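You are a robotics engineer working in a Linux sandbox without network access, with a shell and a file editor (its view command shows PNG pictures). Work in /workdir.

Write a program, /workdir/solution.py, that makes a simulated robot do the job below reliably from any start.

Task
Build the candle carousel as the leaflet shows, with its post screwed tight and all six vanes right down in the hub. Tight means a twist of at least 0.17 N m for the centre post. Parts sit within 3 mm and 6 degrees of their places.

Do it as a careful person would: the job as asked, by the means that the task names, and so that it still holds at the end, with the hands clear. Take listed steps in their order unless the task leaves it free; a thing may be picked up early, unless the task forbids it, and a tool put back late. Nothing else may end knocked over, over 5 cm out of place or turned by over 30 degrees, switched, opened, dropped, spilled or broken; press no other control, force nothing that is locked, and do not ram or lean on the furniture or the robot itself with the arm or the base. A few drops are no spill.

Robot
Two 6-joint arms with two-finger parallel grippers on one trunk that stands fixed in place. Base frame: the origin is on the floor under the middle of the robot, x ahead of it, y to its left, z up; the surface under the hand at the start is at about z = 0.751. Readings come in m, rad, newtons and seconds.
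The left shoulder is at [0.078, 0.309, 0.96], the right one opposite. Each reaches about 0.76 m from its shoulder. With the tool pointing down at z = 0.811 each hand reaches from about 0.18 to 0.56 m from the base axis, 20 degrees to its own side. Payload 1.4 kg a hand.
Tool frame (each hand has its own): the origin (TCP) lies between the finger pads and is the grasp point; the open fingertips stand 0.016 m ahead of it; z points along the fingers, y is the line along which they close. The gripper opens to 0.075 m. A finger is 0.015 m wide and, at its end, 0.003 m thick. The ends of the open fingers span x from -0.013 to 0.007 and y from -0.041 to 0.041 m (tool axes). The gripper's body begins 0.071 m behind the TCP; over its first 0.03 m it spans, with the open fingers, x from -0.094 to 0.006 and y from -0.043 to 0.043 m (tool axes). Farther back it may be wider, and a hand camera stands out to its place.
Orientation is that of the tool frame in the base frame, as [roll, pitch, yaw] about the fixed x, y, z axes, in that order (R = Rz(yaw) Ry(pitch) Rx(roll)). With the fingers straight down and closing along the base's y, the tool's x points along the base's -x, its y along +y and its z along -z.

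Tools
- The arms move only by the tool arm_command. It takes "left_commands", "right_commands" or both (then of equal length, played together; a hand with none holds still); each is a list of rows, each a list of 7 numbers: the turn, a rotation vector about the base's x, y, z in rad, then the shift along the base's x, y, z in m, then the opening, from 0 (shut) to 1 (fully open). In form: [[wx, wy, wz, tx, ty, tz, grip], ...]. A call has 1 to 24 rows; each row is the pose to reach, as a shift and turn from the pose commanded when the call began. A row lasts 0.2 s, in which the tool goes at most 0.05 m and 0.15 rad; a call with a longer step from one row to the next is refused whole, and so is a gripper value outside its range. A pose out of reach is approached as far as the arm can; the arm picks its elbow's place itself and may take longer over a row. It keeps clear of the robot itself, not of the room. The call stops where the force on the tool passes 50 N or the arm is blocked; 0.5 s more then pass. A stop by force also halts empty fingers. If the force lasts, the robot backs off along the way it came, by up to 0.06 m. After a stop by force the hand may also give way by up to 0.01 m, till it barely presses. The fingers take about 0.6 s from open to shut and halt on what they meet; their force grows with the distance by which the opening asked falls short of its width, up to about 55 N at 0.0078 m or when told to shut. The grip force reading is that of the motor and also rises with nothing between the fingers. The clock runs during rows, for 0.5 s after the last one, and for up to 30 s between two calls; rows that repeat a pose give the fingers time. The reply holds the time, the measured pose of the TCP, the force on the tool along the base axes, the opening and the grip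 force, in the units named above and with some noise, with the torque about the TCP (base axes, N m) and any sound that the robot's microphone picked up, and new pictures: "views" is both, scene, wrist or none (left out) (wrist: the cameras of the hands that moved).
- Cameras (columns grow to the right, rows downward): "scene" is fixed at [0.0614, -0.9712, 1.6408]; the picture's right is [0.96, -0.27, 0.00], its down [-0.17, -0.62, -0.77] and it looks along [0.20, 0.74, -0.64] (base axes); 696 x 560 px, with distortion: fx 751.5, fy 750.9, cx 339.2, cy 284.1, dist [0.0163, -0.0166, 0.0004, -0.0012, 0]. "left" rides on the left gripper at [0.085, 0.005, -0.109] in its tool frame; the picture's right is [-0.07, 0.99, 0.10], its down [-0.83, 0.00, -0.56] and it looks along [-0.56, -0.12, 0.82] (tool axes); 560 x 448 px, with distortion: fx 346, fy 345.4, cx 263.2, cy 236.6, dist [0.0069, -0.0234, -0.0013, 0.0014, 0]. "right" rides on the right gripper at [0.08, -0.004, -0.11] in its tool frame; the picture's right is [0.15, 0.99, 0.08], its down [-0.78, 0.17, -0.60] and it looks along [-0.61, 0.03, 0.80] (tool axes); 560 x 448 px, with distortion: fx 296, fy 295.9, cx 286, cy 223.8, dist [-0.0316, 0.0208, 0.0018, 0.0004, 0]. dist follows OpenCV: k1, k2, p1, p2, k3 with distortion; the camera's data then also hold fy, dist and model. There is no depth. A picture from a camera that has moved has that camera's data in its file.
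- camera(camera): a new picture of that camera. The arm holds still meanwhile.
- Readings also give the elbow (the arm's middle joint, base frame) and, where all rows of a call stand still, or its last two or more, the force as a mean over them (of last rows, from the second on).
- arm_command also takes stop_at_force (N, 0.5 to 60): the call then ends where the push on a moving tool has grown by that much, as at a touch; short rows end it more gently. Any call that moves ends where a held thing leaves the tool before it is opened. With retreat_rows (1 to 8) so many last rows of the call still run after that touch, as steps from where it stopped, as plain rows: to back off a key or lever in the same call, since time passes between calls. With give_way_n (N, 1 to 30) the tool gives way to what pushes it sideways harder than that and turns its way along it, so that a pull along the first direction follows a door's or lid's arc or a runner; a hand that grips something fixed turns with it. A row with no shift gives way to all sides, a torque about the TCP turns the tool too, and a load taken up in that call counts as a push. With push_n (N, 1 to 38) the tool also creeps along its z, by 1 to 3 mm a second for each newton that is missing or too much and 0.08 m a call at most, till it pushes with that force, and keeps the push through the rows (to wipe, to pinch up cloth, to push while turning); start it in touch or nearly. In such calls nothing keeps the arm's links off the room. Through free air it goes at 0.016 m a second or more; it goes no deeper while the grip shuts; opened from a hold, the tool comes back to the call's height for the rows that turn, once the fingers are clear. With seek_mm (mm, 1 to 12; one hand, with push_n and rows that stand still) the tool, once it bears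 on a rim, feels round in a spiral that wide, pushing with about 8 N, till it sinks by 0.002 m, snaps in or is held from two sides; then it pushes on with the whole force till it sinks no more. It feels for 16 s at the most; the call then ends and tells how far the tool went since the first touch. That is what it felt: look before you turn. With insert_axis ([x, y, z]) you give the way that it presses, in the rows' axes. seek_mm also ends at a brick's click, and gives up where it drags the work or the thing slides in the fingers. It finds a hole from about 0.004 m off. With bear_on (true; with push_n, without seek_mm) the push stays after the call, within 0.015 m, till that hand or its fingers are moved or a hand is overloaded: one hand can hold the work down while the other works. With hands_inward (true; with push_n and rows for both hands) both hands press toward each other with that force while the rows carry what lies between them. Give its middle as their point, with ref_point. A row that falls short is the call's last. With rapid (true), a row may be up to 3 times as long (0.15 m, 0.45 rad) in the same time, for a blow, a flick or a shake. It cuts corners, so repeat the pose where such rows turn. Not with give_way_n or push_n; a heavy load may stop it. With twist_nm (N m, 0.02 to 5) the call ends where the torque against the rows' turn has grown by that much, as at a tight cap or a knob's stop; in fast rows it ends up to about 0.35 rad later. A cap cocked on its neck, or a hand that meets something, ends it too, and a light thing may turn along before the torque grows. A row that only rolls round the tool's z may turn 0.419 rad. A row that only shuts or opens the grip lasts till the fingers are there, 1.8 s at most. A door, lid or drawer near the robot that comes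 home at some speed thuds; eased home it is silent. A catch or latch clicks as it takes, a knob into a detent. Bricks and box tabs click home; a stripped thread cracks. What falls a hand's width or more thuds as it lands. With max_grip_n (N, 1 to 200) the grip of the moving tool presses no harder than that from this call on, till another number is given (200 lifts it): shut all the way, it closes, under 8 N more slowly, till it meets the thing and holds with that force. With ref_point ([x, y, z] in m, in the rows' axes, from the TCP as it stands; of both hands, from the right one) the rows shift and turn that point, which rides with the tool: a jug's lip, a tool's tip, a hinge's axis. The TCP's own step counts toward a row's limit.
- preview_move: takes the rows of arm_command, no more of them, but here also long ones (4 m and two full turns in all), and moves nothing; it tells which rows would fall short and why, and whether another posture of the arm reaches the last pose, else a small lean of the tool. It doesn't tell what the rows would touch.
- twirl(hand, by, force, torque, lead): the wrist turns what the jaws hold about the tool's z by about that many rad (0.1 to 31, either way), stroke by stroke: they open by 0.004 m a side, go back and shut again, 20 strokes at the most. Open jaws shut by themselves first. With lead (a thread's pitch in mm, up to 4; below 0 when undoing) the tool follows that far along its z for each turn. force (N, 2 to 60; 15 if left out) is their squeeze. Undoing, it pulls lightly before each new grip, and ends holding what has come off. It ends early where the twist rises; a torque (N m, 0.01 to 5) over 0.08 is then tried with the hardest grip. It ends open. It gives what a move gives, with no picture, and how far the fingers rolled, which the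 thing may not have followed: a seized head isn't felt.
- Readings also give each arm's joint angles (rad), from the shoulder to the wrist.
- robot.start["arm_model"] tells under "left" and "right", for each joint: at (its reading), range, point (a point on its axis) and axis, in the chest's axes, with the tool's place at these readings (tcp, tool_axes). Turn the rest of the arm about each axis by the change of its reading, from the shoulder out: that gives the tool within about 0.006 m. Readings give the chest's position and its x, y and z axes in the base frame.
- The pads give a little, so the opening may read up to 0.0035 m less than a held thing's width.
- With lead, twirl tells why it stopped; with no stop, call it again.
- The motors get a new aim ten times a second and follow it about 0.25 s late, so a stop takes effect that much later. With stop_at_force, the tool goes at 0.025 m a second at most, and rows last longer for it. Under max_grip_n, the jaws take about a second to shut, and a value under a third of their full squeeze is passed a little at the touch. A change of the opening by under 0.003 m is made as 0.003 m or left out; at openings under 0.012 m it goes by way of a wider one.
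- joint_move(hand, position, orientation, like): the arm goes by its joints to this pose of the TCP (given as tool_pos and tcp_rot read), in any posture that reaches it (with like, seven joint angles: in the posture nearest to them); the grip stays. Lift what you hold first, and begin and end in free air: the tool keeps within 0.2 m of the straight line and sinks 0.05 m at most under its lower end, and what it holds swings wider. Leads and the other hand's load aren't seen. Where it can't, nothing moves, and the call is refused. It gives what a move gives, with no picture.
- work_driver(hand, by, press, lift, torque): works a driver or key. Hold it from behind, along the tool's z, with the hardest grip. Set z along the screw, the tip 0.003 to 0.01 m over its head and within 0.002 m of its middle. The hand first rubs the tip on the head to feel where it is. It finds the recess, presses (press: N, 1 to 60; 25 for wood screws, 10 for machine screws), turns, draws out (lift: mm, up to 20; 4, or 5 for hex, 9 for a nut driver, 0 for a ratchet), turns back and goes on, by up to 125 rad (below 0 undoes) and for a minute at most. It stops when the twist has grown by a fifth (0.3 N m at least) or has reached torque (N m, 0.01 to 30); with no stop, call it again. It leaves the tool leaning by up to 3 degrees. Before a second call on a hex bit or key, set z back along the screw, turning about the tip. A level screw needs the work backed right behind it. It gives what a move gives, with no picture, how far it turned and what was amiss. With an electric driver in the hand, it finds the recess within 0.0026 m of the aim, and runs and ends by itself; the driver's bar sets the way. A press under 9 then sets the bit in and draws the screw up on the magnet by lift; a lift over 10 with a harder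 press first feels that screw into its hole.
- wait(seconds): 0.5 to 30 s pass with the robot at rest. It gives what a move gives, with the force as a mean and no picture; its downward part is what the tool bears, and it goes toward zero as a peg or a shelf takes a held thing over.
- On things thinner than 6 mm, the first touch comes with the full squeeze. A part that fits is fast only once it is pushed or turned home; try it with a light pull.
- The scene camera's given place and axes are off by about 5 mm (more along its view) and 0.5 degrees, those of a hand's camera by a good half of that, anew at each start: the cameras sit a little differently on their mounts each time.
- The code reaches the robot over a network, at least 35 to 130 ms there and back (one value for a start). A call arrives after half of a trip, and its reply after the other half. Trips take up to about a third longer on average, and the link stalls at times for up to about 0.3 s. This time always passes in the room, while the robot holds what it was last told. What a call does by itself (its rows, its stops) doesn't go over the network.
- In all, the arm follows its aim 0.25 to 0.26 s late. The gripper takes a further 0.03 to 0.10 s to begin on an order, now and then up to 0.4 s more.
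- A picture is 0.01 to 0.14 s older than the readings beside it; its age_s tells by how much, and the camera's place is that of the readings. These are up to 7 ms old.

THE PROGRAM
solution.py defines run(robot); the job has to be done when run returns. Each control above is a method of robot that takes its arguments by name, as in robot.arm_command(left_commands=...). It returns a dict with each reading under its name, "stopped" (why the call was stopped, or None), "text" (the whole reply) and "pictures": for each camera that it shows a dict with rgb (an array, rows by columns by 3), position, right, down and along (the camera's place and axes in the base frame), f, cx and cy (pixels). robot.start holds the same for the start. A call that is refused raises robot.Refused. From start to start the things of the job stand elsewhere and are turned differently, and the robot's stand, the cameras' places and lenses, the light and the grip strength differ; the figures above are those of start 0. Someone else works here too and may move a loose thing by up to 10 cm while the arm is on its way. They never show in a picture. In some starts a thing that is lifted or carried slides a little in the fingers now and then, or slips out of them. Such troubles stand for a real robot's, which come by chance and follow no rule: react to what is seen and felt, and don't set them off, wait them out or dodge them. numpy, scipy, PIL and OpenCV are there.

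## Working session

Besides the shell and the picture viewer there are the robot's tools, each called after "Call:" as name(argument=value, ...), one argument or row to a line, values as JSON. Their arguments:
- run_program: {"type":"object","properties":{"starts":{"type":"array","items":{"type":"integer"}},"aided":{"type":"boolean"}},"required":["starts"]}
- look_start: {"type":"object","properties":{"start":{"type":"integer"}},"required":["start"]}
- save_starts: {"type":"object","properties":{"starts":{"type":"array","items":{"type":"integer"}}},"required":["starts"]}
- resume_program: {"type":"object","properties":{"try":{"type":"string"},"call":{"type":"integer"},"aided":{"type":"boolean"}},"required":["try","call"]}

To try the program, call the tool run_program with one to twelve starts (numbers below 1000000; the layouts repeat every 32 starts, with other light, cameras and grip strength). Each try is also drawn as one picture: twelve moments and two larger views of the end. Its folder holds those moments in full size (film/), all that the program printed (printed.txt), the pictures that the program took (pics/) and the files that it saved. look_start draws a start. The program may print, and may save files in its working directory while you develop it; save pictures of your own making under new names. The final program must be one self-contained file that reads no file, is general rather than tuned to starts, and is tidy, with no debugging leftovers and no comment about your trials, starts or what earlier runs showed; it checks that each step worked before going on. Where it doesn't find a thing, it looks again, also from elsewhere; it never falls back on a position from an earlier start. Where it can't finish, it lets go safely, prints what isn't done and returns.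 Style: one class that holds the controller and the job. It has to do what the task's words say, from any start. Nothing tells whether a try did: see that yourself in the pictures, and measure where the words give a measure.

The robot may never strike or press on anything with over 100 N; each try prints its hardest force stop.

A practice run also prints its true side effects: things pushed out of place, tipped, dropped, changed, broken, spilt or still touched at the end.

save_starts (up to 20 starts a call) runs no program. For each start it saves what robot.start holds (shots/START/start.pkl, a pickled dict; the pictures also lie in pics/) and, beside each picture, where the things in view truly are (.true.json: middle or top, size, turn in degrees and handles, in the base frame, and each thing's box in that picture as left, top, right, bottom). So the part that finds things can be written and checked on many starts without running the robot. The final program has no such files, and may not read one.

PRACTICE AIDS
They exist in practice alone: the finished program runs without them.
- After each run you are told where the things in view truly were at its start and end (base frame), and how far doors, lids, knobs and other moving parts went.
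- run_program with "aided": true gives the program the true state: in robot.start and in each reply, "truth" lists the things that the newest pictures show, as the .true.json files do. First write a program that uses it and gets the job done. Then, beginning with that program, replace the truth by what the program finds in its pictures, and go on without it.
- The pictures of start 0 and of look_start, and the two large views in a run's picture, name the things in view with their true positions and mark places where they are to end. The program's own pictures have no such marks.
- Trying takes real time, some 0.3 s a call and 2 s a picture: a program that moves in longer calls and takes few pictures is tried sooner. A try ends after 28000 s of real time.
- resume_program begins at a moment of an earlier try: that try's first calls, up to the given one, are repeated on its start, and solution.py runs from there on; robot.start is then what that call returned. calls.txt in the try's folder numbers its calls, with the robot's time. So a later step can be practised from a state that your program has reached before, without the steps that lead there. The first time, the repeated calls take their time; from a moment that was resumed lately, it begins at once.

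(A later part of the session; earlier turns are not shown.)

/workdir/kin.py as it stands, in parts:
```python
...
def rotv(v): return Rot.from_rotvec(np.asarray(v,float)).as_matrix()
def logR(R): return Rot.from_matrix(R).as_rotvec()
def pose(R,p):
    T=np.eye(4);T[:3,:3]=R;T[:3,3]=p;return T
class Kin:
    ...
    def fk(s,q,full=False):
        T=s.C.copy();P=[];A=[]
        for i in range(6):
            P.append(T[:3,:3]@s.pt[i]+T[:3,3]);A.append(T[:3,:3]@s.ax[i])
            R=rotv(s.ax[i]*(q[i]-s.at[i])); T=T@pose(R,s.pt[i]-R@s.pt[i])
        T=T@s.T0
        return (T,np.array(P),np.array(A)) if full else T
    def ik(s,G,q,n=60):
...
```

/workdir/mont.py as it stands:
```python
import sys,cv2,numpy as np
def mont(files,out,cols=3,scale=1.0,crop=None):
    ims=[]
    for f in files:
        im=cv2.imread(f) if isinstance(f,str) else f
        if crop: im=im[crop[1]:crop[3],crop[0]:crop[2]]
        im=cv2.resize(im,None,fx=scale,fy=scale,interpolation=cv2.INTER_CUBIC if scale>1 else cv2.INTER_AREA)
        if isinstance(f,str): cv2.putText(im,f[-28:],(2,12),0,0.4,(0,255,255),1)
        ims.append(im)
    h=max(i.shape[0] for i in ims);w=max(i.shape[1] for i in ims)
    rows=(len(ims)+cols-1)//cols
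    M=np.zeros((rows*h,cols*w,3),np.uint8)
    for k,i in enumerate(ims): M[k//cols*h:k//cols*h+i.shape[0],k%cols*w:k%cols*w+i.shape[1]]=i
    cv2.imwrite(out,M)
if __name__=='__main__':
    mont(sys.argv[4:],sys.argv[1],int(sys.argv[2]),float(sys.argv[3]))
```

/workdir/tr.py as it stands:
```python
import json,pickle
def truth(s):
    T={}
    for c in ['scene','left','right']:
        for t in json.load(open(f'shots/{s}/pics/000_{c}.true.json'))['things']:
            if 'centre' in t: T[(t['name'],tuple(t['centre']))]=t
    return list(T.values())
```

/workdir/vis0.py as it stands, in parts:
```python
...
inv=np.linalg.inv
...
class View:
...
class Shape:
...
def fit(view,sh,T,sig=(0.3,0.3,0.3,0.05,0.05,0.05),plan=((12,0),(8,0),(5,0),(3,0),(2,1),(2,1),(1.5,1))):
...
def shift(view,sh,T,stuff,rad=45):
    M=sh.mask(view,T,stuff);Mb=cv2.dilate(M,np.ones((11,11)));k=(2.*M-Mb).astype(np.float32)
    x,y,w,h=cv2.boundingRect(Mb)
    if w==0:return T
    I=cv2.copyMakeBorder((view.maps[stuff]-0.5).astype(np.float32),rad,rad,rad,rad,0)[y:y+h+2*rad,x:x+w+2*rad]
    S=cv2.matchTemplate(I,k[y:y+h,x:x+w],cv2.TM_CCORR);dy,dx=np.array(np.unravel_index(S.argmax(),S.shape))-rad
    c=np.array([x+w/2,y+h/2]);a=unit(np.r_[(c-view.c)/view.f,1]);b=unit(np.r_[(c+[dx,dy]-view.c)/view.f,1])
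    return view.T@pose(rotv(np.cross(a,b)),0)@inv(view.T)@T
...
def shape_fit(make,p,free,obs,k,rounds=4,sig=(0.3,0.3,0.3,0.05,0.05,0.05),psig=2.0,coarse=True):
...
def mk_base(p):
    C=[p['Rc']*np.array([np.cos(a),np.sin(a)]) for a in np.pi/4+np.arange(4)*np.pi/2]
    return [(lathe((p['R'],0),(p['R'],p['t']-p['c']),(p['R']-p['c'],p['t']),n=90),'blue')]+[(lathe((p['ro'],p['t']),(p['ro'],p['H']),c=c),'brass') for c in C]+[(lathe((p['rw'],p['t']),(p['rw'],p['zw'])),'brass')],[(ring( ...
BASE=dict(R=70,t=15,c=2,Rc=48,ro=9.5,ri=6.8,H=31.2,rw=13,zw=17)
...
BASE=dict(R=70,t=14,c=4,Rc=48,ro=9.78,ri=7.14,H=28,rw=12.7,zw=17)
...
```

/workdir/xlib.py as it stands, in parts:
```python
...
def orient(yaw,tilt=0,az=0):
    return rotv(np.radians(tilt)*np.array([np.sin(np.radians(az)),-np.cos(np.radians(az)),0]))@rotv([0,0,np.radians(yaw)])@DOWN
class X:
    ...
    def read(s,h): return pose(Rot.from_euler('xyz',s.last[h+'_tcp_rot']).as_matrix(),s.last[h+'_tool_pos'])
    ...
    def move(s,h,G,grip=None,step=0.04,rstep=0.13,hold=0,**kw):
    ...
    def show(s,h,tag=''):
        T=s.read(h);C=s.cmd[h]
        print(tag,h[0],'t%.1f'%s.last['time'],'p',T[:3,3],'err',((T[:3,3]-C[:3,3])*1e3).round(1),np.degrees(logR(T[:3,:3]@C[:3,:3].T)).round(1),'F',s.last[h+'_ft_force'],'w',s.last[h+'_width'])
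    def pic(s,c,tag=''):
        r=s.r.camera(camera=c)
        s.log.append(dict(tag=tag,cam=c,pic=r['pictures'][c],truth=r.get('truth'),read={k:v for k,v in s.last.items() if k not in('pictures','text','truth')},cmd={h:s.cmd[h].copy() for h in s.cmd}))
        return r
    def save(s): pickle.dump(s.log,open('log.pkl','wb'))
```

Call:
run_program(
  starts=[0,17,29],
  aided=true,
)

```text
start 0: the program ran to its end; ended at 146 s after 132 calls; force stops 0; side effects: none; picture: runs/005_start0/film.png
truly, at the start (base frame, m): carousel base middle [0.431, -0.03, 0.769], turned -178.0 degrees; thin red candle middle [0.345, -0.229, 0.808], turned 84.0 degrees; thin red candle middle [0.347, -0.281, 0.808], turned -5.0 degrees; thin red candle middle [0.349, -0.332, 0.808], turned -32.0 degrees; thin red candle middle [0.351, -0.384, 0.808], turned 1.0 degrees; vane hub middle [0.448, -0.176, 0.776], turned 145.0 degrees; wooden vane middle [0.27, 0.297, 0.764], turned -68.0 degrees; wooden vane middle [0.405, 0.321, 0.785], turned -86.0 degrees; wooden vane middle [0.542, 0.326, 0.764], turned 5.0 degrees; wooden vane middle [0.327, 0.183, 0.785], turned -86.0 degrees; wooden vane middle [0.415, 0.189, 0.785], turned -86.0 degrees; wooden vane middle [0.502, 0.196, 0.785], turned -86.0 degrees; centre post middle [0.493, -0.36, 0.844], turned -51.0 degrees; mould half middle [0.472, 0.507, 0.805], turned 126.0 degrees; vane board middle [0.41, 0.253, 0.768], turned -86.0 degrees; carousel post board middle [0.435, -0.303, 0.766], turned -88.0 degrees
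truly, at the end (base frame, m): carousel base middle [0.431, -0.03, 0.769], turned -178.0 degrees; thin red candle middle [0.345, -0.229, 0.808], turned 84.0 degrees; thin red candle middle [0.347, -0.281, 0.808], turned -5.0 degrees; thin red candle middle [0.349, -0.332, 0.808], turned -32.0 degrees; thin red candle middle [0.351, -0.384, 0.808], turned 1.0 degrees; vane hub middle [0.448, -0.176, 0.776], turned 145.0 degrees; wooden vane middle [0.27, 0.297, 0.764], turned -68.0 degrees; wooden vane middle [0.405, 0.321, 0.785], turned -86.0 degrees; wooden vane middle [0.542, 0.326, 0.764], turned 5.0 degrees; wooden vane middle [0.327, 0.183, 0.785], turned -86.0 degrees; wooden vane middle [0.415, 0.189, 0.785], turned -86.0 degrees; wooden vane middle [0.502, 0.196, 0.785], turned -86.0 degrees; centre post middle [0.493, -0.36, 0.844], turned -51.0 degrees; carousel post board middle [0.435, -0.303, 0.766], turned -88.0 degrees; mould half middle [0.472, 0.507, 0.805], turned 126.0 degrees; vane board middle [0.41, 0.253, 0.768], turned -86.0 degrees
  -1.3 -0.6] [-0.1  0.  -0.3] F [0.7, 0.2, 1.0] w 0.0745
S1 +0.5 r t123.5 p [ 0.361  -0.0308  0.9294] err [ 1.  -1.8 -0.6] [-0.1  0.  -0.3] F [0.3, 0.1, 0.2] w 0.0745
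S1 +0.5 r t124.3 p [ 0.3605 -0.0299  0.9298] err [ 0.5 -1.4 -0.2] [-0.1  0.  -0.3] F [-0.1, -0.6, 1.0] w 0.0745
S1 +0.5 r t125.1 p [ 0.3605 -0.0299  0.9298] err [ 0.5 -1.9 -0.2] [-0.1  0.  -0.3] F [-0.6, -0.4, -1.2] w 0.0745
S1 +0.5 r t125.8 p [ 0.3612 -0.0297  0.9305] err [ 1.2 -2.2  0.5] [-0.  -0.1 -0.3] F [-0.6, -0.4, 0.4] w 0.0745
S1 -0.5 r t126.6 p [ 0.3612 -0.0297  0.9305] err [ 1.2 -1.7  0.5] [-0.  -0.1 -0.3] F [0.2, -0.7, -0.9] w 0.0745
S1 -0.5 r t127.4 p [ 0.3611 -0.0296  0.9305] err [ 1.1 -1.1  0.5] [-0.  -0.1 -0.3] F [-1.2, -0.1, -0.5] w 0.0745
S1 -0.5 r t128.1 p [ 0.3613 -0.0299  0.9305] err [ 1.3 -0.9  0.5] [-0.  -0.1 -0.3] F [0.1, 0.2, 0.4] w 0.0745
S1 -0.5 r t128.9 p [ 0.3613 -0.0299  0.9305] err [ 1.3 -0.4  0.5] [-0.  -0.1 -0.3] F [0.0, -0.2, -0.2] w 0.0745
S1 -0.5 r t129.7 p [ 0.361  -0.0306  0.9299] err [ 1.  -0.6 -0.1] [-0.1 -0.1 -0.3] F [1.3, -0.5, -0.7] w 0.0745
S2 +0.5 r t130.4 p [ 0.361  -0.0306  0.9298] err [ 1.  -0.6 -0.7] [-0.1  0.  -0.3] F [-0.7, 0.9, -0.5] w 0.0745
S2 +0.5 r t131.2 p [ 0.3609 -0.0306  0.9299] err [ 0.9 -0.6 -1.1] [-0.1  0.  -0.3] F [-0.2, 0.3, 0.6] w 0.0745
S2 +0.5 r t132.0 p [ 0.3605 -0.0309  0.93  ] err [ 0.5 -0.9 -1.5] [-0.2  0.1 -0.3] F [-1.1, -0.9, 0.9] w 0.0745
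S2 +0.5 r t132.7 p [ 0.3605 -0.0309  0.93  ] err [ 0.5 -0.9 -2. ] [-0.2  0.1 -0.3] F [0.4, 0.2, 0.2] w 0.0745
S2 +0.5 r t133.5 p [ 0.3605 -0.0309  0.93  ] err [ 0.5 -0.9 -2.5] [-0.2  0.1 -0.3] F [-0.5, -0.7, -0.6] w 0.0745
S2 -0.5 r t134.3 p [ 0.3605 -0.0309  0.93  ] err [ 0.5 -0.9 -2. ] [-0.2  0.1 -0.3] F [-0.9, -0.3, -0.9] w 0.0745
S2 -0.5 r t135.0 p [ 0.3605 -0.0309  0.93  ] err [ 0.5 -0.9 -1.5] [-0.2  0.1 -0.3] F [-0.8, 1.0, 0.5] w 0.0745
S2 -0.5 r t135.8 p [ 0.3604 -0.0307  0.93  ] err [ 0.4 -0.7 -1. ] [-0.2  0.1 -0.3] F [-0.6, -0.6, -0.9] w 0.0745
S2 -0.5 r t136.6 p [ 0.3604 -0.0308  0.9301] err [ 0.4 -0.8 -0.4] [-0.2  0.1 -0.3] F [-1.4, -0.5, -0.7] w 0.0745
S2 -0.5 r t137.3 p [ 0.3605 -0.0305  0.93  ] err [ 0.5 -0.5  0. ] [-0.1  0.  -0.3] F [0.3, -0.3, 0.5] w 0.0745
W r t138.9 p [ 0.3605 -0.0305  0.93  ] err [ 0.5 -0.5  0. ] [-0.1  0.  -0.3] F [0.3, -0.1, -0.6] w 0.0745
W r t140.4 p [ 0.3605 -0.0305  0.93  ] err [ 0.5 -0.5  0. ] [-0.1  0.  -0.3] F [-0.3, 0.2, -0.4] w 0.0745
W r t142.0 p [ 0.3605 -0.0305  0.93  ] err [ 0.5 -0.5  0. ] [-0.1  0.  -0.3] F [-0.1, 0.6, -0.1] w 0.0745

start 17: the program ran to its end; ended at 147 s after 132 calls; force stops 0; side effects: none; picture: runs/005_start17/film.png
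truly, at the start (base frame, m): carousel base middle [0.464, -0.008, 0.776], turned 165.0 degrees; thin red candle middle [0.379, -0.232, 0.815], turned -160.0 degrees; thin red candle middle [0.382, -0.284, 0.815], turned -123.0 degrees; thin red candle middle [0.385, -0.335, 0.815], turned 142.0 degrees; thin red candle middle [0.388, -0.387, 0.815], turned 83.0 degrees; vane hub middle [0.498, -0.237, 0.783], turned 0.0 degrees; wooden vane middle [0.342, 0.376, 0.771], turned 23.0 degrees; wooden vane middle [0.466, 0.377, 0.791], turned -97.0 degrees; wooden vane middle [0.592, 0.35, 0.772], turned -39.0 degrees; wooden vane middle [0.363, 0.256, 0.791], turned -97.0 degrees; wooden vane middle [0.45, 0.246, 0.791], turned -97.0 degrees; wooden vane middle [0.537, 0.235, 0.791], turned -97.0 degrees; centre post middle [0.517, -0.347, 0.851], turned 103.0 degrees; carousel post board middle [0.471, -0.304, 0.773], turned -87.0 degrees; vane board middle [0.457, 0.309, 0.775], turned -97.0 degrees
truly, at the end (base frame, m): carousel base middle [0.464, -0.008, 0.776], turned 165.0 degrees; thin red candle middle [0.379, -0.232, 0.815], turned -160.0 degrees; thin red candle middle [0.382, -0.284, 0.815], turned -123.0 degrees; thin red candle middle [0.385, -0.335, 0.815], turned 142.0 degrees; thin red candle middle [0.388, -0.387, 0.815], turned 83.0 degrees; vane hub middle [0.498, -0.237, 0.783], turned 0.0 degrees; wooden vane middle [0.342, 0.376, 0.771], turned 23.0 degrees; wooden vane middle [0.466, 0.377, 0.791], turned -97.0 degrees; wooden vane middle [0.592, 0.35, 0.772], turned -39.0 degrees; wooden vane middle [0.363, 0.256, 0.791], turned -97.0 degrees; wooden vane middle [0.45, 0.246, 0.791], turned -97.0 degrees; wooden vane middle [0.537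, 0.235, 0.791], turned -97.0 degrees; centre post middle [0.517, -0.347, 0.851], turned 103.0 degrees; vane board middle [0.457, 0.309, 0.775], turned -97.0 degrees; carousel post board middle [0.471, -0.304, 0.773], turned -87.0 degrees; black bag middle [0.142, 0.799, 0.957], its own corners [[0.016, 0.601, 0.956], [0.279, 0.608, 0.959], [0.268, 1.007, 0.956], [0.005, 1.0, 0.956]], 100% lying open
rr [ 1.7 -0.7  1.1] [-0.  -0.1 -0.2] F [0.7, 0.3, -0.6] w 0.0749
S1 +0.5 r t124.1 p [ 0.3617 -0.0301  0.9309] err [ 1.7 -1.1  0.9] [-0.  -0.1 -0.2] F [-1.1, -0.7, 0.4] w 0.0749
S1 +0.5 r t124.8 p [ 0.3617 -0.0301  0.931 ] err [ 1.7 -1.6  1. ] [-0.  -0.1 -0.2] F [-0.1, -0.7, 0.8] w 0.0749
S1 +0.5 r t125.6 p [ 0.3615 -0.029   0.9321] err [ 1.5 -1.   2.1] [ 0.1 -0.3 -0.1] F [-0.4, -1.0, -0.4] w 0.0749
S1 +0.5 r t126.4 p [ 0.3615 -0.029   0.9321] err [ 1.5 -1.5  2.1] [ 0.1 -0.3 -0.1] F [-0.5, -1.1, -0.1] w 0.0749
S1 -0.5 r t127.2 p [ 0.3615 -0.029   0.9321] err [ 1.5 -1.   2.1] [ 0.1 -0.3 -0.1] F [-1.8, -0.2, -0.6] w 0.0749
S1 -0.5 r t128.0 p [ 0.3617 -0.0291  0.9319] err [ 1.7 -0.6  1.9] [ 0.1 -0.3 -0.1] F [0.0, -0.4, -0.3] w 0.0749
S1 -0.5 r t128.7 p [ 0.3617 -0.0291  0.9318] err [ 1.7 -0.1  1.8] [ 0.1 -0.3 -0.1] F [-0.7, 0.4, 0.2] w 0.0749
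S1 -0.5 r t129.5 p [ 0.3616 -0.0295  0.9313] err [1.6 0.  1.3] [ 0.1 -0.2 -0.1] F [1.9, 2.8, 0.2] w 0.0749
S1 -0.5 r t130.3 p [ 0.3603 -0.0302  0.9295] err [ 0.3 -0.2 -0.5] [-0.2  0.1 -0.1] F [0.2, -0.1, 1.6] w 0.0749
S2 +0.5 r t131.1 p [ 0.3604 -0.0305  0.9296] err [ 0.4 -0.5 -0.9] [-0.2  0.1 -0.1] F [0.2, -0.3, 0.4] w 0.0749
S2 +0.5 r t131.8 p [ 0.3601 -0.0307  0.9297] err [ 0.1 -0.7 -1.3] [-0.4  0.2 -0.1] F [-0.4, -0.4, -0.3] w 0.0749
S2 +0.5 r t132.6 p [ 0.3601 -0.0307  0.9297] err [ 0.1 -0.7 -1.8] [-0.4  0.2 -0.1] F [-0.5, 0.1, -0.1] w 0.0749
S2 +0.5 r t133.4 p [ 0.361  -0.0305  0.9308] err [ 1.  -0.5 -1.2] [-0.1  0.  -0.1] F [0.2, -0.5, 0.0] w 0.0749
S2 +0.5 r t134.2 p [ 0.3611 -0.0304  0.932 ] err [ 1.1 -0.4 -0.5] [-0.1 -0.1 -0.1] F [-0.8, -0.4, 0.3] w 0.0749
S2 -0.5 r t135.0 p [ 0.3612 -0.0302  0.9319] err [ 1.2 -0.2 -0.1] [-0.1 -0.1 -0.1] F [-0.2, -0.2, 0.6] w 0.0749
S2 -0.5 r t135.8 p [ 0.3612 -0.0303  0.932 ] err [ 1.2 -0.3  0.5] [-0.1 -0.1 -0.1] F [0.0, 0.2, -0.3] w 0.0749
S2 -0.5 r t136.6 p [ 0.3612 -0.0303  0.932 ] err [ 1.2 -0.3  1. ] [-0.1 -0.1 -0.1] F [-0.2, 0.0, -0.2] w 0.0749
S2 -0.5 r t137.4 p [ 0.3613 -0.0301  0.9319] err [ 1.3 -0.1  1.4] [-0.  -0.1 -0.1] F [0.0, 0.3, -0.1] w 0.0749
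S2 -0.5 r t138.2 p [ 0.3613 -0.0301  0.9319] err [ 1.3 -0.1  1.9] [-0.  -0.1 -0.1] F [0.6, -0.1, 0.1] w 0.0749
W r t139.7 p [ 0.3613 -0.0301  0.9319] err [ 1.3 -0.1  1.9] [-0.  -0.1 -0.1] F [1.7, 0.1, 0.9] w 0.0749
W r t141.3 p [ 0.3613 -0.0301  0.9319] err [ 1.3 -0.1  1.9] [-0.  -0.1 -0.1] F [-0.1, 0.6, -0.7] w 0.0749
W r t142.9 p [ 0.3613 -0.0301  0.9319] err [ 1.3 -0.1  1.9] [-0.  -0.1 -0.1] F [-0.3, 0.1, 0.7] w 0.0749

start 29: the program ran to its end; ended at 144 s after 132 calls; force stops 0; side effects: none; picture: runs/005_start29/film.png
truly, at the start (base frame, m): carousel base middle [0.438, -0.054, 0.777], turned -36.0 degrees; thin red candle middle [0.336, -0.251, 0.816], turned 98.0 degrees; thin red candle middle [0.332, -0.303, 0.816], turned 45.0 degrees; thin red candle middle [0.328, -0.354, 0.816], turned -176.0 degrees; thin red candle middle [0.324, -0.406, 0.816], turned -133.0 degrees; vane hub middle [0.467, -0.261, 0.784], turned -115.0 degrees; wooden vane middle [0.373, 0.335, 0.792], turned -94.0 degrees; wooden vane middle [0.46, 0.329, 0.792], turned -94.0 degrees; wooden vane middle [0.548, 0.323, 0.792], turned -94.0 degrees; wooden vane middle [0.364, 0.203, 0.792], turned -94.0 degrees; wooden vane middle [0.451, 0.197, 0.792], turned -94.0 degrees; wooden vane middle [0.532, 0.175, 0.788], turned 69.0 degrees; centre post middle [0.485, -0.372, 0.852], turned 16.0 degrees; carousel post board middle [0.417, -0.335, 0.774], turned -94.0 degrees; vane board middle [0.456, 0.261, 0.776], turned -94.0 degrees; carousel leaflet middle [0.706, -0.075, 0.892], turned -96.0 degrees
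truly, at the end (base frame, m): carousel base middle [0.438, -0.054, 0.777], turned -36.0 degrees; thin red candle middle [0.336, -0.251, 0.816], turned 98.0 degrees; thin red candle middle [0.332, -0.303, 0.816], turned 45.0 degrees; thin red candle middle [0.328, -0.354, 0.816], turned -176.0 degrees; thin red candle middle [0.324, -0.406, 0.816], turned -133.0 degrees; vane hub middle [0.467, -0.261, 0.784], turned -115.0 degrees; wooden vane middle [0.373, 0.335, 0.792], turned -94.0 degrees; wooden vane middle [0.46, 0.329, 0.792], turned -94.0 degrees; wooden vane middle [0.548, 0.323, 0.792], turned -94.0 degrees; wooden vane middle [0.364, 0.203, 0.792], turned -94.0 degrees; wooden vane middle [0.451, 0.197, 0.792], turned -94.0 degrees; wooden vane middle [0.532, 0.175, 0.788], turned 69.0 degrees; centre post middle [0.485, -0.372, 0.852], turned 16.0 degrees; carousel post board middle [0.417, -0.335, 0.774], turned -94.0 degrees; vane board middle [0.456, 0.261, 0.776], turned -94.0 degrees; black bag middle [0.212, 0.799, 0.958], its own corners [[0.061, 0.617, 0.957], [0.323, 0.591, 0.96], [0.363, 0.989, 0.957], [0.101, 1.015, 0.957]], 100% lying open
9  0.9294] err [-0.6 -0.4 -0.6] [-0.1  0.  -0.1] F [-0.4, -0.3, 0.0] w 0.0749
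S1 +0.5 r t121.4 p [ 0.3595 -0.0299  0.9294] err [-0.5 -0.9 -0.6] [-0.1  0.  -0.1] F [0.1, -1.1, -0.5] w 0.0749
S1 +0.5 r t122.2 p [ 0.3595 -0.0299  0.9294] err [-0.5 -1.4 -0.6] [-0.1  0.  -0.1] F [0.0, -0.4, 0.0] w 0.0749
S1 +0.5 r t123.0 p [ 0.3595 -0.0299  0.9294] err [-0.5 -1.9 -0.6] [-0.1  0.  -0.1] F [-0.2, -0.9, -0.8] w 0.0749
S1 +0.5 r t123.8 p [ 0.3612 -0.028   0.9306] err [ 1.2 -0.5  0.6] [ 0.2 -0.4 -0.1] F [0.1, 0.1, 0.6] w 0.0749
S1 -0.5 r t124.6 p [ 0.3612 -0.028   0.9306] err [ 1.2 -0.   0.6] [ 0.2 -0.4 -0.1] F [0.2, 0.2, -0.3] w 0.0749
S1 -0.5 r t125.3 p [ 0.3612 -0.028   0.9307] err [1.2 0.5 0.7] [ 0.1 -0.3 -0.1] F [-0.4, -0.4, 0.1] w 0.0749
S1 -0.5 r t126.1 p [ 0.3614 -0.0282  0.9307] err [1.4 0.8 0.7] [ 0.2 -0.3 -0.2] F [-0.1, -0.1, -0.4] w 0.0749
S1 -0.5 r t126.9 p [ 0.3606 -0.0295  0.9291] err [ 0.6  0.  -0.9] [-0.1 -0.  -0.2] F [0.0, 1.0, 1.0] w 0.0749
S1 -0.5 r t127.7 p [ 0.3606 -0.0297  0.929 ] err [ 0.6  0.3 -1. ] [-0.1  0.  -0.2] F [-0.2, 0.2, 0.4] w 0.0749
S2 +0.5 r t128.5 p [ 0.3606 -0.0297  0.929 ] err [ 0.6  0.3 -1.5] [-0.1  0.  -0.2] F [-0.2, -0.3, 0.3] w 0.0749
S2 +0.5 r t129.2 p [ 0.3604 -0.03    0.9292] err [ 0.4  0.  -1.8] [-0.1  0.  -0.2] F [0.2, 0.0, 0.8] w 0.0749
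S2 +0.5 r t130.0 p [ 0.3605 -0.03    0.9292] err [ 0.5  0.  -2.3] [-0.1  0.  -0.2] F [0.2, -0.5, -0.1] w 0.0749
S2 +0.5 r t130.8 p [ 0.3605 -0.03    0.9292] err [ 0.5  0.  -2.8] [-0.1  0.  -0.2] F [0.0, 0.3, -0.5] w 0.0749
S2 +0.5 r t131.6 p [ 0.36   -0.0302  0.9296] err [ 0.  -0.2 -2.9] [-0.2  0.1 -0.1] F [-0.3, 1.0, 0.7] w 0.0749
S2 -0.5 r t132.4 p [ 0.3605 -0.03    0.9301] err [ 0.5  0.  -1.9] [-0.1  0.  -0.1] F [0.2, 0.6, -0.7] w 0.0749
S2 -0.5 r t133.1 p [ 0.3605 -0.03    0.9301] err [ 0.5  0.  -1.4] [-0.1  0.  -0.1] F [-0.2, 0.9, -0.7] w 0.0749
S2 -0.5 r t133.9 p [ 0.3605 -0.03    0.9301] err [ 0.5  0.  -0.9] [-0.1  0.  -0.1] F [0.0, -0.4, -1.0] w 0.0749
S2 -0.5 r t134.7 p [ 0.3601 -0.0306  0.9289] err [ 0.1 -0.6 -1.6] [-0.2  0.1 -0.1] F [1.5, 2.0, 0.3] w 0.0749
S2 -0.5 r t135.5 p [ 0.36   -0.0307  0.9288] err [ 0.  -0.7 -1.2] [-0.3  0.2 -0.1] F [1.1, 0.0, -1.2] w 0.0749
W r t137.0 p [ 0.36   -0.0307  0.9288] err [ 0.  -0.7 -1.2] [-0.3  0.2 -0.1] F [0.6, 0.6, 0.7] w 0.0749
W r t138.6 p [ 0.36   -0.0307  0.9288] err [ 0.  -0.7 -1.2] [-0.3  0.2 -0.1] F [0.5, 0.3, 0.3] w 0.0749
W r t140.2 p [ 0.36   -0.0307  0.9288] err [ 0.  -0.7 -1.2] [-0.3  0.2 -0.1] F [0.6, 0.0, -0.1] w 0.0749
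```

```bash
cd /workdir; cat > f3.py <<'E'
from vis0 import *
from mont import mont
from tr import truth
k=1.12e-3;out={};allobs=[]
for st in[0,17,29]:
    L=pickle.load(open(f'runs/005_start{st}/log.pkl','rb'))
    b=[t for t in truth(st) if t['name']=='carousel base'][0]
    T0=pose(rotv([0,0,np.radians(b['yaw'])]),[*b['centre'][:2],b['foot_top_z'][0]]);sh=Shape(*mk_base(BASE),k=k)
    for l in L:
        v=View(l['pic']);v.ok*=cv2.erode((cv2.morphologyEx((v.maps['grey']>0.5).astype(np.uint8),cv2.MORPH_OPEN,np.ones((7,7)))==0).astype(np.uint8),np.ones((3,3)))
        T,I=fit(v,sh,shift(v,sh,T0,'blue'));h=l['cam'];r=l['read']
        Tt=pose(Rot.from_euler('xyz',r[h+'_tcp_rot']).as_matrix(),r[h+'_tool_pos']);E=T0@inv(T);Tr=E@Tt
        q=np.array(r[h+'_joint angles'])[[0,1,3,4,5,6]]
        out.setdefault((st,h),[]).append(dict(q=q,Tt=Tt,Tc=v.T,obj=inv(v.T)@T,T0=T0,H=I['H'],good=I['good']))
        if st==17 and h=='left':print(st,h[0],'%.2f'%I['good'],q.round(2),((Tr-Tt)[:3,3]*1e3).round(1),np.degrees(logR(E[:3,:3])).round(1),np.degrees(logR(Tt[:3,:3].T@Tr[:3,:3])).round(1))
        if I['good']>0.5: v.maps=None;allobs.append([v,T])
pickle.dump(out,open('cal.pkl','wb'))
p=shape_fit(mk_base,BASE,['t','c','Rc','ro','ri','rw','zw','H'],allobs[::2],k,3,coarse=False)
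E
python3 f3.py
```

```text
17 l 0.88 [ 0.59  0.48  1.51  0.76  1.36 -1.53] [-2.7 10.3 -4.7] [0.6 2.7 3. ] [ 1.8  0.3 -3.6]
17 l 0.80 [ 0.74  0.34  1.61  1.04  1.62 -1.34] [-1.3 12.3 -2.9] [0.8 0.7 3.4] [ 1.1  0.8 -3.3]
17 l 0.83 [ 0.7   1.01  0.75  1.35  1.63 -0.76] [-1.3  7.8 -0.9] [1.2 0.5 3. ] [ 0.4  1.5 -2.9]
17 l 0.84 [ 0.48  0.56  1.52  0.74  1.23 -0.45] [-2.6  9.4 -3. ] [1.2 2.7 2.9] [ 0.1  1.9 -3.6]
17 l 0.88 [0.95 0.59 1.37 0.93 2.1  0.56] [-1.7 10.4 -3.7] [ 0.3 -0.9  2.7] [-1.8  0.  -2.2]
17 l 0.90 [0.85 0.38 1.43 0.87 1.7  0.64] [-4.7  9.8 -6. ] [1.  0.7 2.9] [-2.   0.4 -2.4]
17 l 0.84 [0.3  0.21 1.68 1.14 1.26 0.87] [-1.   9.8 -4.4] [1.1 2.1 2.8] [-1.5  0.4 -3.3]
17 l 0.88 [0.88 0.44 1.37 1.24 2.06 1.01] [-1.9  9.9 -2.6] [ 0.6 -1.3  2.8] [-1.6 -0.9 -2.5]
17 l 0.73 [0.77 0.02 2.24 0.4  1.97 1.27] [-2.6 10.9 -6.1] [-0.2  0.1  2.4] [-1.  -0.6 -2.1]
17 l 0.73 [0.63 0.02 2.22 0.41 1.75 1.31] [-2.4 10.3 -6.2] [0.1 0.8 2.8] [-1.3 -0.6 -2.5]
17 l 0.84 [ 0.73 -0.03  2.09  0.82  1.65  1.33] [-0.5 13.7 -4.6] [1.3 0.5 3.2] [-1.8 -1.1 -2.9]
17 l 0.89 [0.59 0.33 1.63 0.71 1.37 1.46] [-2.5  9.  -6.5] [1.4 2.3 2.9] [-2.2 -1.  -3.1]
17 l 0.79 [0.85 0.51 1.51 1.03 2.   1.58] [-0.2 10.9 -3. ] [ 0.9 -0.9  2.9] [-1.2 -1.6 -2.5]
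17 l 0.86 [ 0.83 -0.02  1.9   1.    1.72  1.67] [-2.7 12.3 -5.7] [1.3 0.1 3. ] [-1.2 -1.7 -2.5]
t=13.29(0.04) c=4.99(0.03) Rc=48.07(0.01) ro=9.76(0.00) ri=7.18(0.01) rw=12.50(0.02) zw=17.52(0.05) H=27.65(0.04)
res [0.14 0.22 0.18 0.15 0.27 0.2  0.28 0.32 0.18 0.21 0.18 0.26 0.22 0.15 0.16 0.19 0.17 0.31 0.18 0.19 0.12 0.11 0.16 0.14 0.18 0.11 0.09 0.12 0.14 0.12 0.13 0.13 0.17
 0.17 0.16 0.15 0.13 0.09 0.11 0.09 0.13]
```

```bash
cd /workdir; cat > f4.py <<'E'
from vis0 import *
from scipy.optimize import least_squares
D=pickle.load(open('cal.pkl','rb'))
for mode in ['off','off+sag','off+sag+gain']:
  print(mode)
  for (st,h),O in D.items():
    K=Kin(pickle.load(open(f'shots/{st}/start.pkl','rb')),h);O=[o for o in O if o['good']>0.55]
    for o in O:o['qq']=K.ik(o['Tt'],o['q'])[0]
    def res(x,raw=False):
        R=[]
        for o in O:
            q=o['qq'];T,P,A=K.fk(q,True)
            m=[(1.0,(P[1]+P[2])/2,1),(1.0,(P[2]+P[3])/2,2),(0.4,P[4],3),(0.8,P[5]+T[:3,2]*0.04,4)]
            tq=np.array([sum(w*9.81*np.cross(c-P[j],[0,0,-1])@A[j] for w,c,l in m if l>=j) for j in range(6)])
            dq=x[:6].copy()
            if 'sag' in mode:dq+=tq*x[16:22]
            if 'gain' in mode:dq+=(q-[0,0.5,1.5,1,1.57,0])*x[22:28]
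            W=K.fk(q+dq)@pose(rotv(x[6:9]),x[9:12])@inv(o['Tt'])@o['Tc']@o['obj']
            E=inv(W)@o['T0']@pose(rotv([0,0,x[12]]),x[13:16]);e=np.r_[logR(E[:3,:3]),E[:3,3]]
            R.append(e/np.r_[[np.radians(1)]*3,[1e-3]*3] if raw else e/[.003,.003,.002,.0005,.0005,.0005])
        return np.array(R) if raw else np.r_[np.ravel(R),x/np.r_[[0.05]*6,[0.006]*3,[0.003]*3,0.005,[0.0004]*3,[0.01]*6,[0.02]*6]]
    x=least_squares(res,np.zeros(28),x_scale=0.01).x
    print(st,h[0],len(O),'rms',res(x,True).std(0).round(2),'dq',np.degrees(x[:6]).round(1),'cam',np.degrees(x[6:9]).round(1),(x[9:12]*1e3).round(1),'sag',(x[17:21]*1e3).round(1) if 'sag' in mode else '',(x[22:]*100).round(1) if 'gain' in mode else '')
print([np.round(o['qq']-o['q'],4) for o in O[:3]])
E
python3 f4.py
```

```text
off
0 l 12 rms [0.3  0.33 0.26 1.08 1.14 1.07] dq [-0.5  0.4  0.3  1.2  0.5 -2.6] cam [ 0.  -0.3  0. ] [3.3 1.  1.8] sag  
0 r 14 rms [0.32 0.47 0.5  1.15 0.74 1.26] dq [ 0.2 -0.6  1.8 -3.  -0.7  1.7] cam [-0.1 -0.5  0. ] [ 2.1  0.6 -1.3] sag  
17 l 14 rms [0.28 0.19 0.23 0.86 1.17 0.48] dq [-0.3 -0.   0.9  0.8  1.   3.8] cam [-0.  -0.4 -0.1] [ 0.3  2.3 -1.8] sag  
17 r 14 rms [0.21 0.19 0.11 0.76 0.5  0.35] dq [ 0.1 -0.3  1.1 -0.3  0.8  1. ] cam [-0.2 -0.4  0. ] [ 2.6  0.1 -4.4] sag  
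29 l 14 rms [0.22 0.16 0.27 0.96 0.87 1.27] dq [-0.  -0.4  1.7 -2.1 -0.1  0.8] cam [-0.  -0.3 -0. ] [ 1.9  2.6 -2.5] sag  
29 r 14 rms [0.21 0.34 0.22 1.78 1.73 1.92] dq [-0.9  1.5 -0.1  3.1  1.5  0.6] cam [ 0.2 -0.6 -0. ] [ 3.   0.9 -1.4] sag  
off+sag
0 l 12 rms [0.28 0.29 0.26 0.85 1.19 1.01] dq [-0.5  1.  -1.9  1.1  0.5 -2.5] cam [ 0.  -0.2  0. ] [3.4 1.2 0.4] sag [ -0.6   7.7  -0.7 -15.7] 
0 r 14 rms [0.33 0.43 0.49 1.31 0.53 0.54] dq [ 0.2 -2.4  2.3 -3.3 -0.7  1.5] cam [-0.  -0.4  0. ] [ 1.6  0.9 -1.9] sag [ 2.3  3.  -8.5 11.4] 
17 l 14 rms [0.25 0.18 0.23 0.63 1.23 0.52] dq [-0.3 -0.2 -0.4  0.8  0.9  3.7] cam [-0.1 -0.4 -0.1] [ 0.3  2.2 -1.6] sag [ 0.3  5.1  1.8 -4. ] 
17 r 14 rms [0.17 0.19 0.11 0.65 0.34 0.38] dq [ 0.1 -0.6  0.1 -0.3  0.8  1. ] cam [-0.2 -0.5  0. ] [ 2.5  0.3 -3.2] sag [0.4 3.9 3.5 0.3] 
29 l 14 rms [0.21 0.12 0.28 0.9  0.87 0.97] dq [ 0.  -1.9  2.5 -2.3 -0.1  0.8] cam [-0.1 -0.3 -0. ] [ 1.7  2.5 -2.3] sag [ 2.1 -0.5  1.4 -0.3] 
29 r 14 rms [0.37 0.29 0.22 1.72 1.35 1.39] dq [-0.7  4.1 -1.   3.7  1.8  1.1] cam [-0.1 -0.6  0. ] [ 3.4  0.2 -0. ] sag [-3.3 -3.9 19.7 -6.9] 
off+sag+gain
0 l 12 rms [0.28 0.28 0.23 0.72 1.11 0.98] dq [-0.2  2.3 -1.7  0.5  0.5 -2.6] cam [ 0.1 -0.3  0. ] [ 3.   1.1 -1.3] sag [-3.2  7.4  9.1 -9.9] [-0.8  1.7  0.4  1.4  0.1 -0.2]
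0 r 14 rms [0.26 0.47 0.48 0.83 0.54 0.5 ] dq [-0.4 -1.3  3.6 -4.4 -0.7  1.5] cam [-0.  -0.3  0. ] [ 1.6  0.9 -2.6] sag [-0.4  0.1 16.  -5.5] [1.5 1.8 0.4 2.5 0.3 0.1]
17 l 14 rms [0.25 0.18 0.19 0.58 1.18 0.49] dq [-0.1  0.2  0.2  0.4  1.   3.8] cam [-0.  -0.4 -0.1] [ 0.3  2.2 -2.6] sag [ -0.2   2.9  11.7 -10.9] [-0.6  0.2  0.1  1.  -0.6 -0.2]
17 r 14 rms [0.16 0.16 0.11 0.6  0.39 0.37] dq [ 0.  -0.2  0.5 -0.7  0.8  1. ] cam [-0.2 -0.4  0. ] [ 2.4  0.3 -3.8] sag [-0.5  2.7 12.8  0.1] [0.1 0.6 0.3 1.1 0.2 0. ]
29 l 14 rms [0.2  0.15 0.23 0.76 0.94 0.91] dq [-0.  -2.3  4.4 -3.  -0.2  0.8] cam [-0.1 -0.4 -0. ] [ 1.8  2.4 -3. ] sag [ 3.1 -6.6 19.7 -8.1] [ 0.1 -0.6  0.3  1.7 -0.2 -0.3]
29 r 14 rms [0.34 0.27 0.2  1.13 0.85 1.39] dq [ 0.5  4.1 -1.3  2.9  1.8  1.1] cam [-0.1 -0.6  0. ] [ 4.   0.3 -3.8] sag [-2.2 -2.8 26.8  0.9] [-3.6 -0.1  1.1  2.5 -0.2 -0.3]
[array([ 0.001, -0.   ,  0.001, -0.002,  0.   ,  0.001]), array([-0.001, -0.   ,  0.002, -0.001,  0.001,  0.001]), array([-0.001,  0.001,  0.001, -0.002,  0.   ,  0.001])]
```

```bash
cd /workdir; cat >> xlib.py <<'E'
_lf=open('out.txt','w')
import builtins
def print(*a): builtins.print(*a,file=_lf,flush=True)
E
cat > e3.py <<'E'
def rows(x,h,Ts,**kw):
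    C=x.cmd[h];R=[[*map(float,logR(T[:3,:3]@C[:3,:3].T)),*map(float,T[:3,3]-C[:3,3]),x.grip[h]] for T in Ts]
    x.last=x.r.arm_command(**{h+'_commands':R},**kw);x.cmd[h]=Ts[-1].copy()
    if x.last['stopped']:print('STOP',x.last['stopped'])
def run(robot):
    x=X(robot);rng=np.random.default_rng(1)
    x.move('right',pose(orient(0,70,0),[0.40,-0.36,0.96]));x.show('right');x.pic('right')
    x.move('right',pose(orient(0,60,0),[0.44,-0.355,0.93]));x.show('right');x.pic('right')
    x.move('right',pose(orient(0,0,0),[0.3,-0.25,1.0]))
    x.move('right',pose(orient(60,75,60),[0.27,-0.04,1.06]));x.show('right')
    for yaw,g in[(-30,1),(-30,0),(15,1),(60,1),(60,0),(-75,1),(-120,1),(-120,0)]:
        x.move('left',pose(orient(yaw),np.array([0.35,0.1,0.95])+orient(yaw)[:,0]*0.03),grip=g,hold=4);x.show('left');x.pic('right');x.pic('left')
    x.move('right',pose(orient(0,0,0),[0.26,-0.4,1.0]))
    h='left';K=x.kin[h];G0=pose(orient(-40),[0.38,0.05,0.96]);x.move(h,G0,grip=1)
    for name,amp,n,per in[('plain',0,0,1),('a',0.012,12,1),('b',0.02,22,1),('c',0.012,22,2),('d',0.008,22,2),('e',0.012,22,1)]:
        for t in range(6):
            G=pose(rotv(rng.normal(0,0.04,3))@G0[:3,:3],G0[:3,3]+rng.normal(0,0.012,3));x.move(h,G)
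            q=K.ik(G,x.q(h))[0]
            if n:rows(x,h,[K.fk(q+amp*(1-i/n)*(-1)**(i//per)*np.array([1,1,-1,1,1,1])) for i in range(n)]+[G,G])
            x.show(h,name+str(((K.ik(x.read(h),q)[0]-q)*1e3).round(1)))
    for j in range(6):
        for d in[1.5]*7+[-1.5]*10:
            q[j]+=d*1e-3;rows(x,h,[K.fk(q)]*2);print('J',j,d,((K.ik(x.read(h),q)[0]-q)*1e3).round(1))
    G=pose(orient(-40),[0.3,0.0,0.78]);x.move(h,G,grip=0)
    for i in range(12):
        G=G.copy();G[2,3]-=0.003;x.move(h,G,hold=2);x.show(h,'press')
    G[2,3]=0.80;x.move(h,G,hold=2);x.show(h,'up')
    G=G.copy();G[2,3]=0.74;x.move(h,G,stop_at_force=3);x.show(h,'saf');print(x.last['text'])
    x.last=robot.arm_command(left_commands=[[0,0,0,0,0,0.02,0]]);x.show(h,'+20')
    x.save()
E
cat kin.py xlib.py e3.py > solution.py
```

```text
(no output)
```

Call:
run_program(
  starts=[0],
  aided=true,
)

```text
start 0: the program crashed; ended at 106 s after 64 calls; force stops 0; side effects: none; picture: runs/006_start0/film.png
truly, at the start (base frame, m): carousel base middle [0.431, -0.03, 0.769], turned -178.0 degrees; thin red candle middle [0.345, -0.229, 0.808], turned 84.0 degrees; thin red candle middle [0.347, -0.281, 0.808], turned -5.0 degrees; thin red candle middle [0.349, -0.332, 0.808], turned -32.0 degrees; thin red candle middle [0.351, -0.384, 0.808], turned 1.0 degrees; vane hub middle [0.448, -0.176, 0.776], turned 145.0 degrees; wooden vane middle [0.27, 0.297, 0.764], turned -68.0 degrees; wooden vane middle [0.405, 0.321, 0.785], turned -86.0 degrees; wooden vane middle [0.542, 0.326, 0.764], turned 5.0 degrees; wooden vane middle [0.327, 0.183, 0.785], turned -86.0 degrees; wooden vane middle [0.415, 0.189, 0.785], turned -86.0 degrees; wooden vane middle [0.502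, 0.196, 0.785], turned -86.0 degrees; centre post middle [0.493, -0.36, 0.844], turned -51.0 degrees; mould half middle [0.472, 0.507, 0.805], turned 126.0 degrees; vane board middle [0.41, 0.253, 0.768], turned -86.0 degrees; carousel post board middle [0.435, -0.303, 0.766], turned -88.0 degrees
truly, at the end (base frame, m): carousel base middle [0.431, -0.03, 0.769], turned -178.0 degrees; thin red candle middle [0.345, -0.229, 0.808], turned 84.0 degrees; thin red candle middle [0.347, -0.281, 0.808], turned -5.0 degrees; thin red candle middle [0.349, -0.332, 0.808], turned -32.0 degrees; thin red candle middle [0.351, -0.384, 0.808], turned 1.0 degrees; vane hub middle [0.448, -0.176, 0.776], turned 145.0 degrees; wooden vane middle [0.27, 0.297, 0.764], turned -68.0 degrees; wooden vane middle [0.327, 0.183, 0.785], turned -86.0 degrees; wooden vane middle [0.415, 0.189, 0.785], turned -86.0 degrees; wooden vane middle [0.502, 0.196, 0.785], turned -86.0 degrees; centre post middle [0.493, -0.36, 0.844], turned -51.0 degrees; vane board middle [0.41, 0.253, 0.768], turned -86.0 degrees; carousel post board middle [0.435, -0.303, 0.766], turned -88.0 degrees; carousel leaflet middle [0.686, -0.064, 0.884], turned -87.0 degrees
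Traceback (most recent call last):
  File "solution.py", line 85, in run
    if n:rows(x,h,[K.fk(q+amp*(1-i/n)*(-1)**(i//per)*np.array([1,1,-1,1,1,1])) for i in range(n)]+[G,G])
         ~~~~^^^^^^^^^^^^^^^^^^^^^^^^^^^^^^^^^^^^^^^^^^^^^^^^^^^^^^^^^^^^^^^^^^^^^^^^^^^^^^^^^^^^^^^^^^^
  File "solution.py", line 69, in rows
    x.last=x.r.arm_command(**{h+'_commands':R},**kw);x.cmd[h]=Ts[-1].copy()
           ~~~~~~~~~~~~~~~^^^^^^^^^^^^^^^^^^^^^^^^^^
Refused: row 1 steps farther than a row can; nothing moved
```

```bash
cd /workdir; cut -c1-130 runs/006_start0/out.txt | sed 's/ p \[[^]]*\]//; s/ F .*//' | tail -32; python3 -c "
from mont import *
import glob
f=sorted(glob.glob('runs/006_start0/pics/*right.png'))[1:];g=sorted(glob.glob('runs/006_start0/pics/*left.png'))
mont(f+g[1:3],'v/a.png',4,0.85)
"
```

```text
 r t2.6 err [1.3 1.4 2.7] [ 0.1 -0.   0.1]
 r t3.6 err [-1.4 -0.1  0.9] [ 0.  -0.3 -0.1]
 r t9.2 err [ 0.9 -0.8 -0.2] [-0.2  0.5 -0.4]
 l t12.4 err [ 0.3 -0.2 -0.4] [-0.3 -0.3  0.1]
 l t14.5 err [ 0.5 -0.1 -0.1] [-0.2 -0.1  0. ]
 l t17.4 err [ 0.1 -0.5 -0.8] [ 0.   0.4 -0.4]
 l t20.3 err [ 0.7 -0.4 -0.9] [ 0.   0.2 -0.3]
 l t22.4 err [-0.6  0.5 -0.9] [0.  0.2 0.1]
 l t27.7 err [-0.   0.2 -0.5] [0.1 0.2 0.5]
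 l t30.6 err [-0.7 -0.2 -0.9] [0.2 0.3 0.3]
 l t32.7 err [-0.7  0.1 -1.2] [ 0.1  0.2 -0. ]
plain[ 1.3  6.3 -1.6 -8.8  1.9 -8.2] l t39.5 err [ 2.  -1.4 -2.5] [-0.1 -0.2 -0.5]
plain[ 11.3 -77.2 137.9 -12.5  15.6   5.3] l t40.3 err [-9.4  4.5 -0.8] [ 0.5 -0.8 -0.3]
plain[  8.5 -59.2 122.6 -48.9   8.6  10.1] l t41.1 err [-11.6   5.8  -4.8] [0.9 0.4 0.1]
plain[ 11.3 -57.2 108.2 -42.6   9.4   7.2] l t41.8 err [-11.6   4.8  -3.4] [ 0.7  0.1 -0.2]
plain[  3.3 -47.7  87.8 -28.2  14.8   4.6] l t42.6 err [-9.6  8.6 -3.4] [1.1 0.1 0.2]
plain[   1.6 -304.   617.8  -20.1  -21.5    7.5] l t43.6 err [-15.5   6.2  -2.6] [-2.1 -0.7  0.3]
a[   9.9 -113.9  205.4 -111.7  -12.9    9.5] l t47.8 err [-16.7   5.5  -4.9] [-1.3 -0.4 -0.1]
a[   9.1 -114.2  199.3 -104.8  -13.5   11.9] l t52.0 err [-17.1   5.6  -3.6] [-1.3 -0.4  0.1]
a[   9.3 -117.8  206.6 -110.2  -13.8    8.1] l t56.1 err [-17.1   5.5  -3.9] [-1.4 -0.5 -0. ]
a[   9.4 -132.9  240.7 -129.8  -13.1   13.6] l t60.2 err [-16.2   5.3  -4.2] [-1.5 -0.6  0.2]
a[   8.5 -109.3  190.1 -100.   -13.    10.4] l t64.3 err [-16.6   6.   -3.8] [-1.3 -0.4  0.1]
a[   7.  -121.8  219.6 -116.4  -14.9    9.6] l t68.5 err [-16.9   5.6  -4.7] [-1.3 -0.4  0.2]
b[   6.3 -130.1  233.7 -126.9  -16.2   11.7] l t74.6 err [-16.6   5.2  -3.2] [-1.5 -0.5  0.3]
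b[   9.7 -132.4  237.3 -128.6  -10.2   12.3] l t80.8 err [-16.6   5.9  -3.4] [-1.3 -0.6  0.1]
b[   8.7 -144.8  263.4  -50.7  -14.6   11.6] l t87.0 err [-15.3   4.   -3.7] [-1.7 -0.9  0.2]
b[   8.1 -107.4  188.8 -102.2  -13.6    8.1] l t93.2 err [-16.9   5.8  -4. ] [-1.3 -0.5  0. ]
b[   9.2 -158.3  294.3  -64.7  -16.3   11.8] l t99.5 err [-16.6   4.5  -4.4] [-1.7 -0.6  0.1]
b[   8.9 -134.1  242.1 -131.4  -13.5   10.9] l t105.6 err [-16.9   5.3  -3.4] [-1.4 -0.6  0.1]
```

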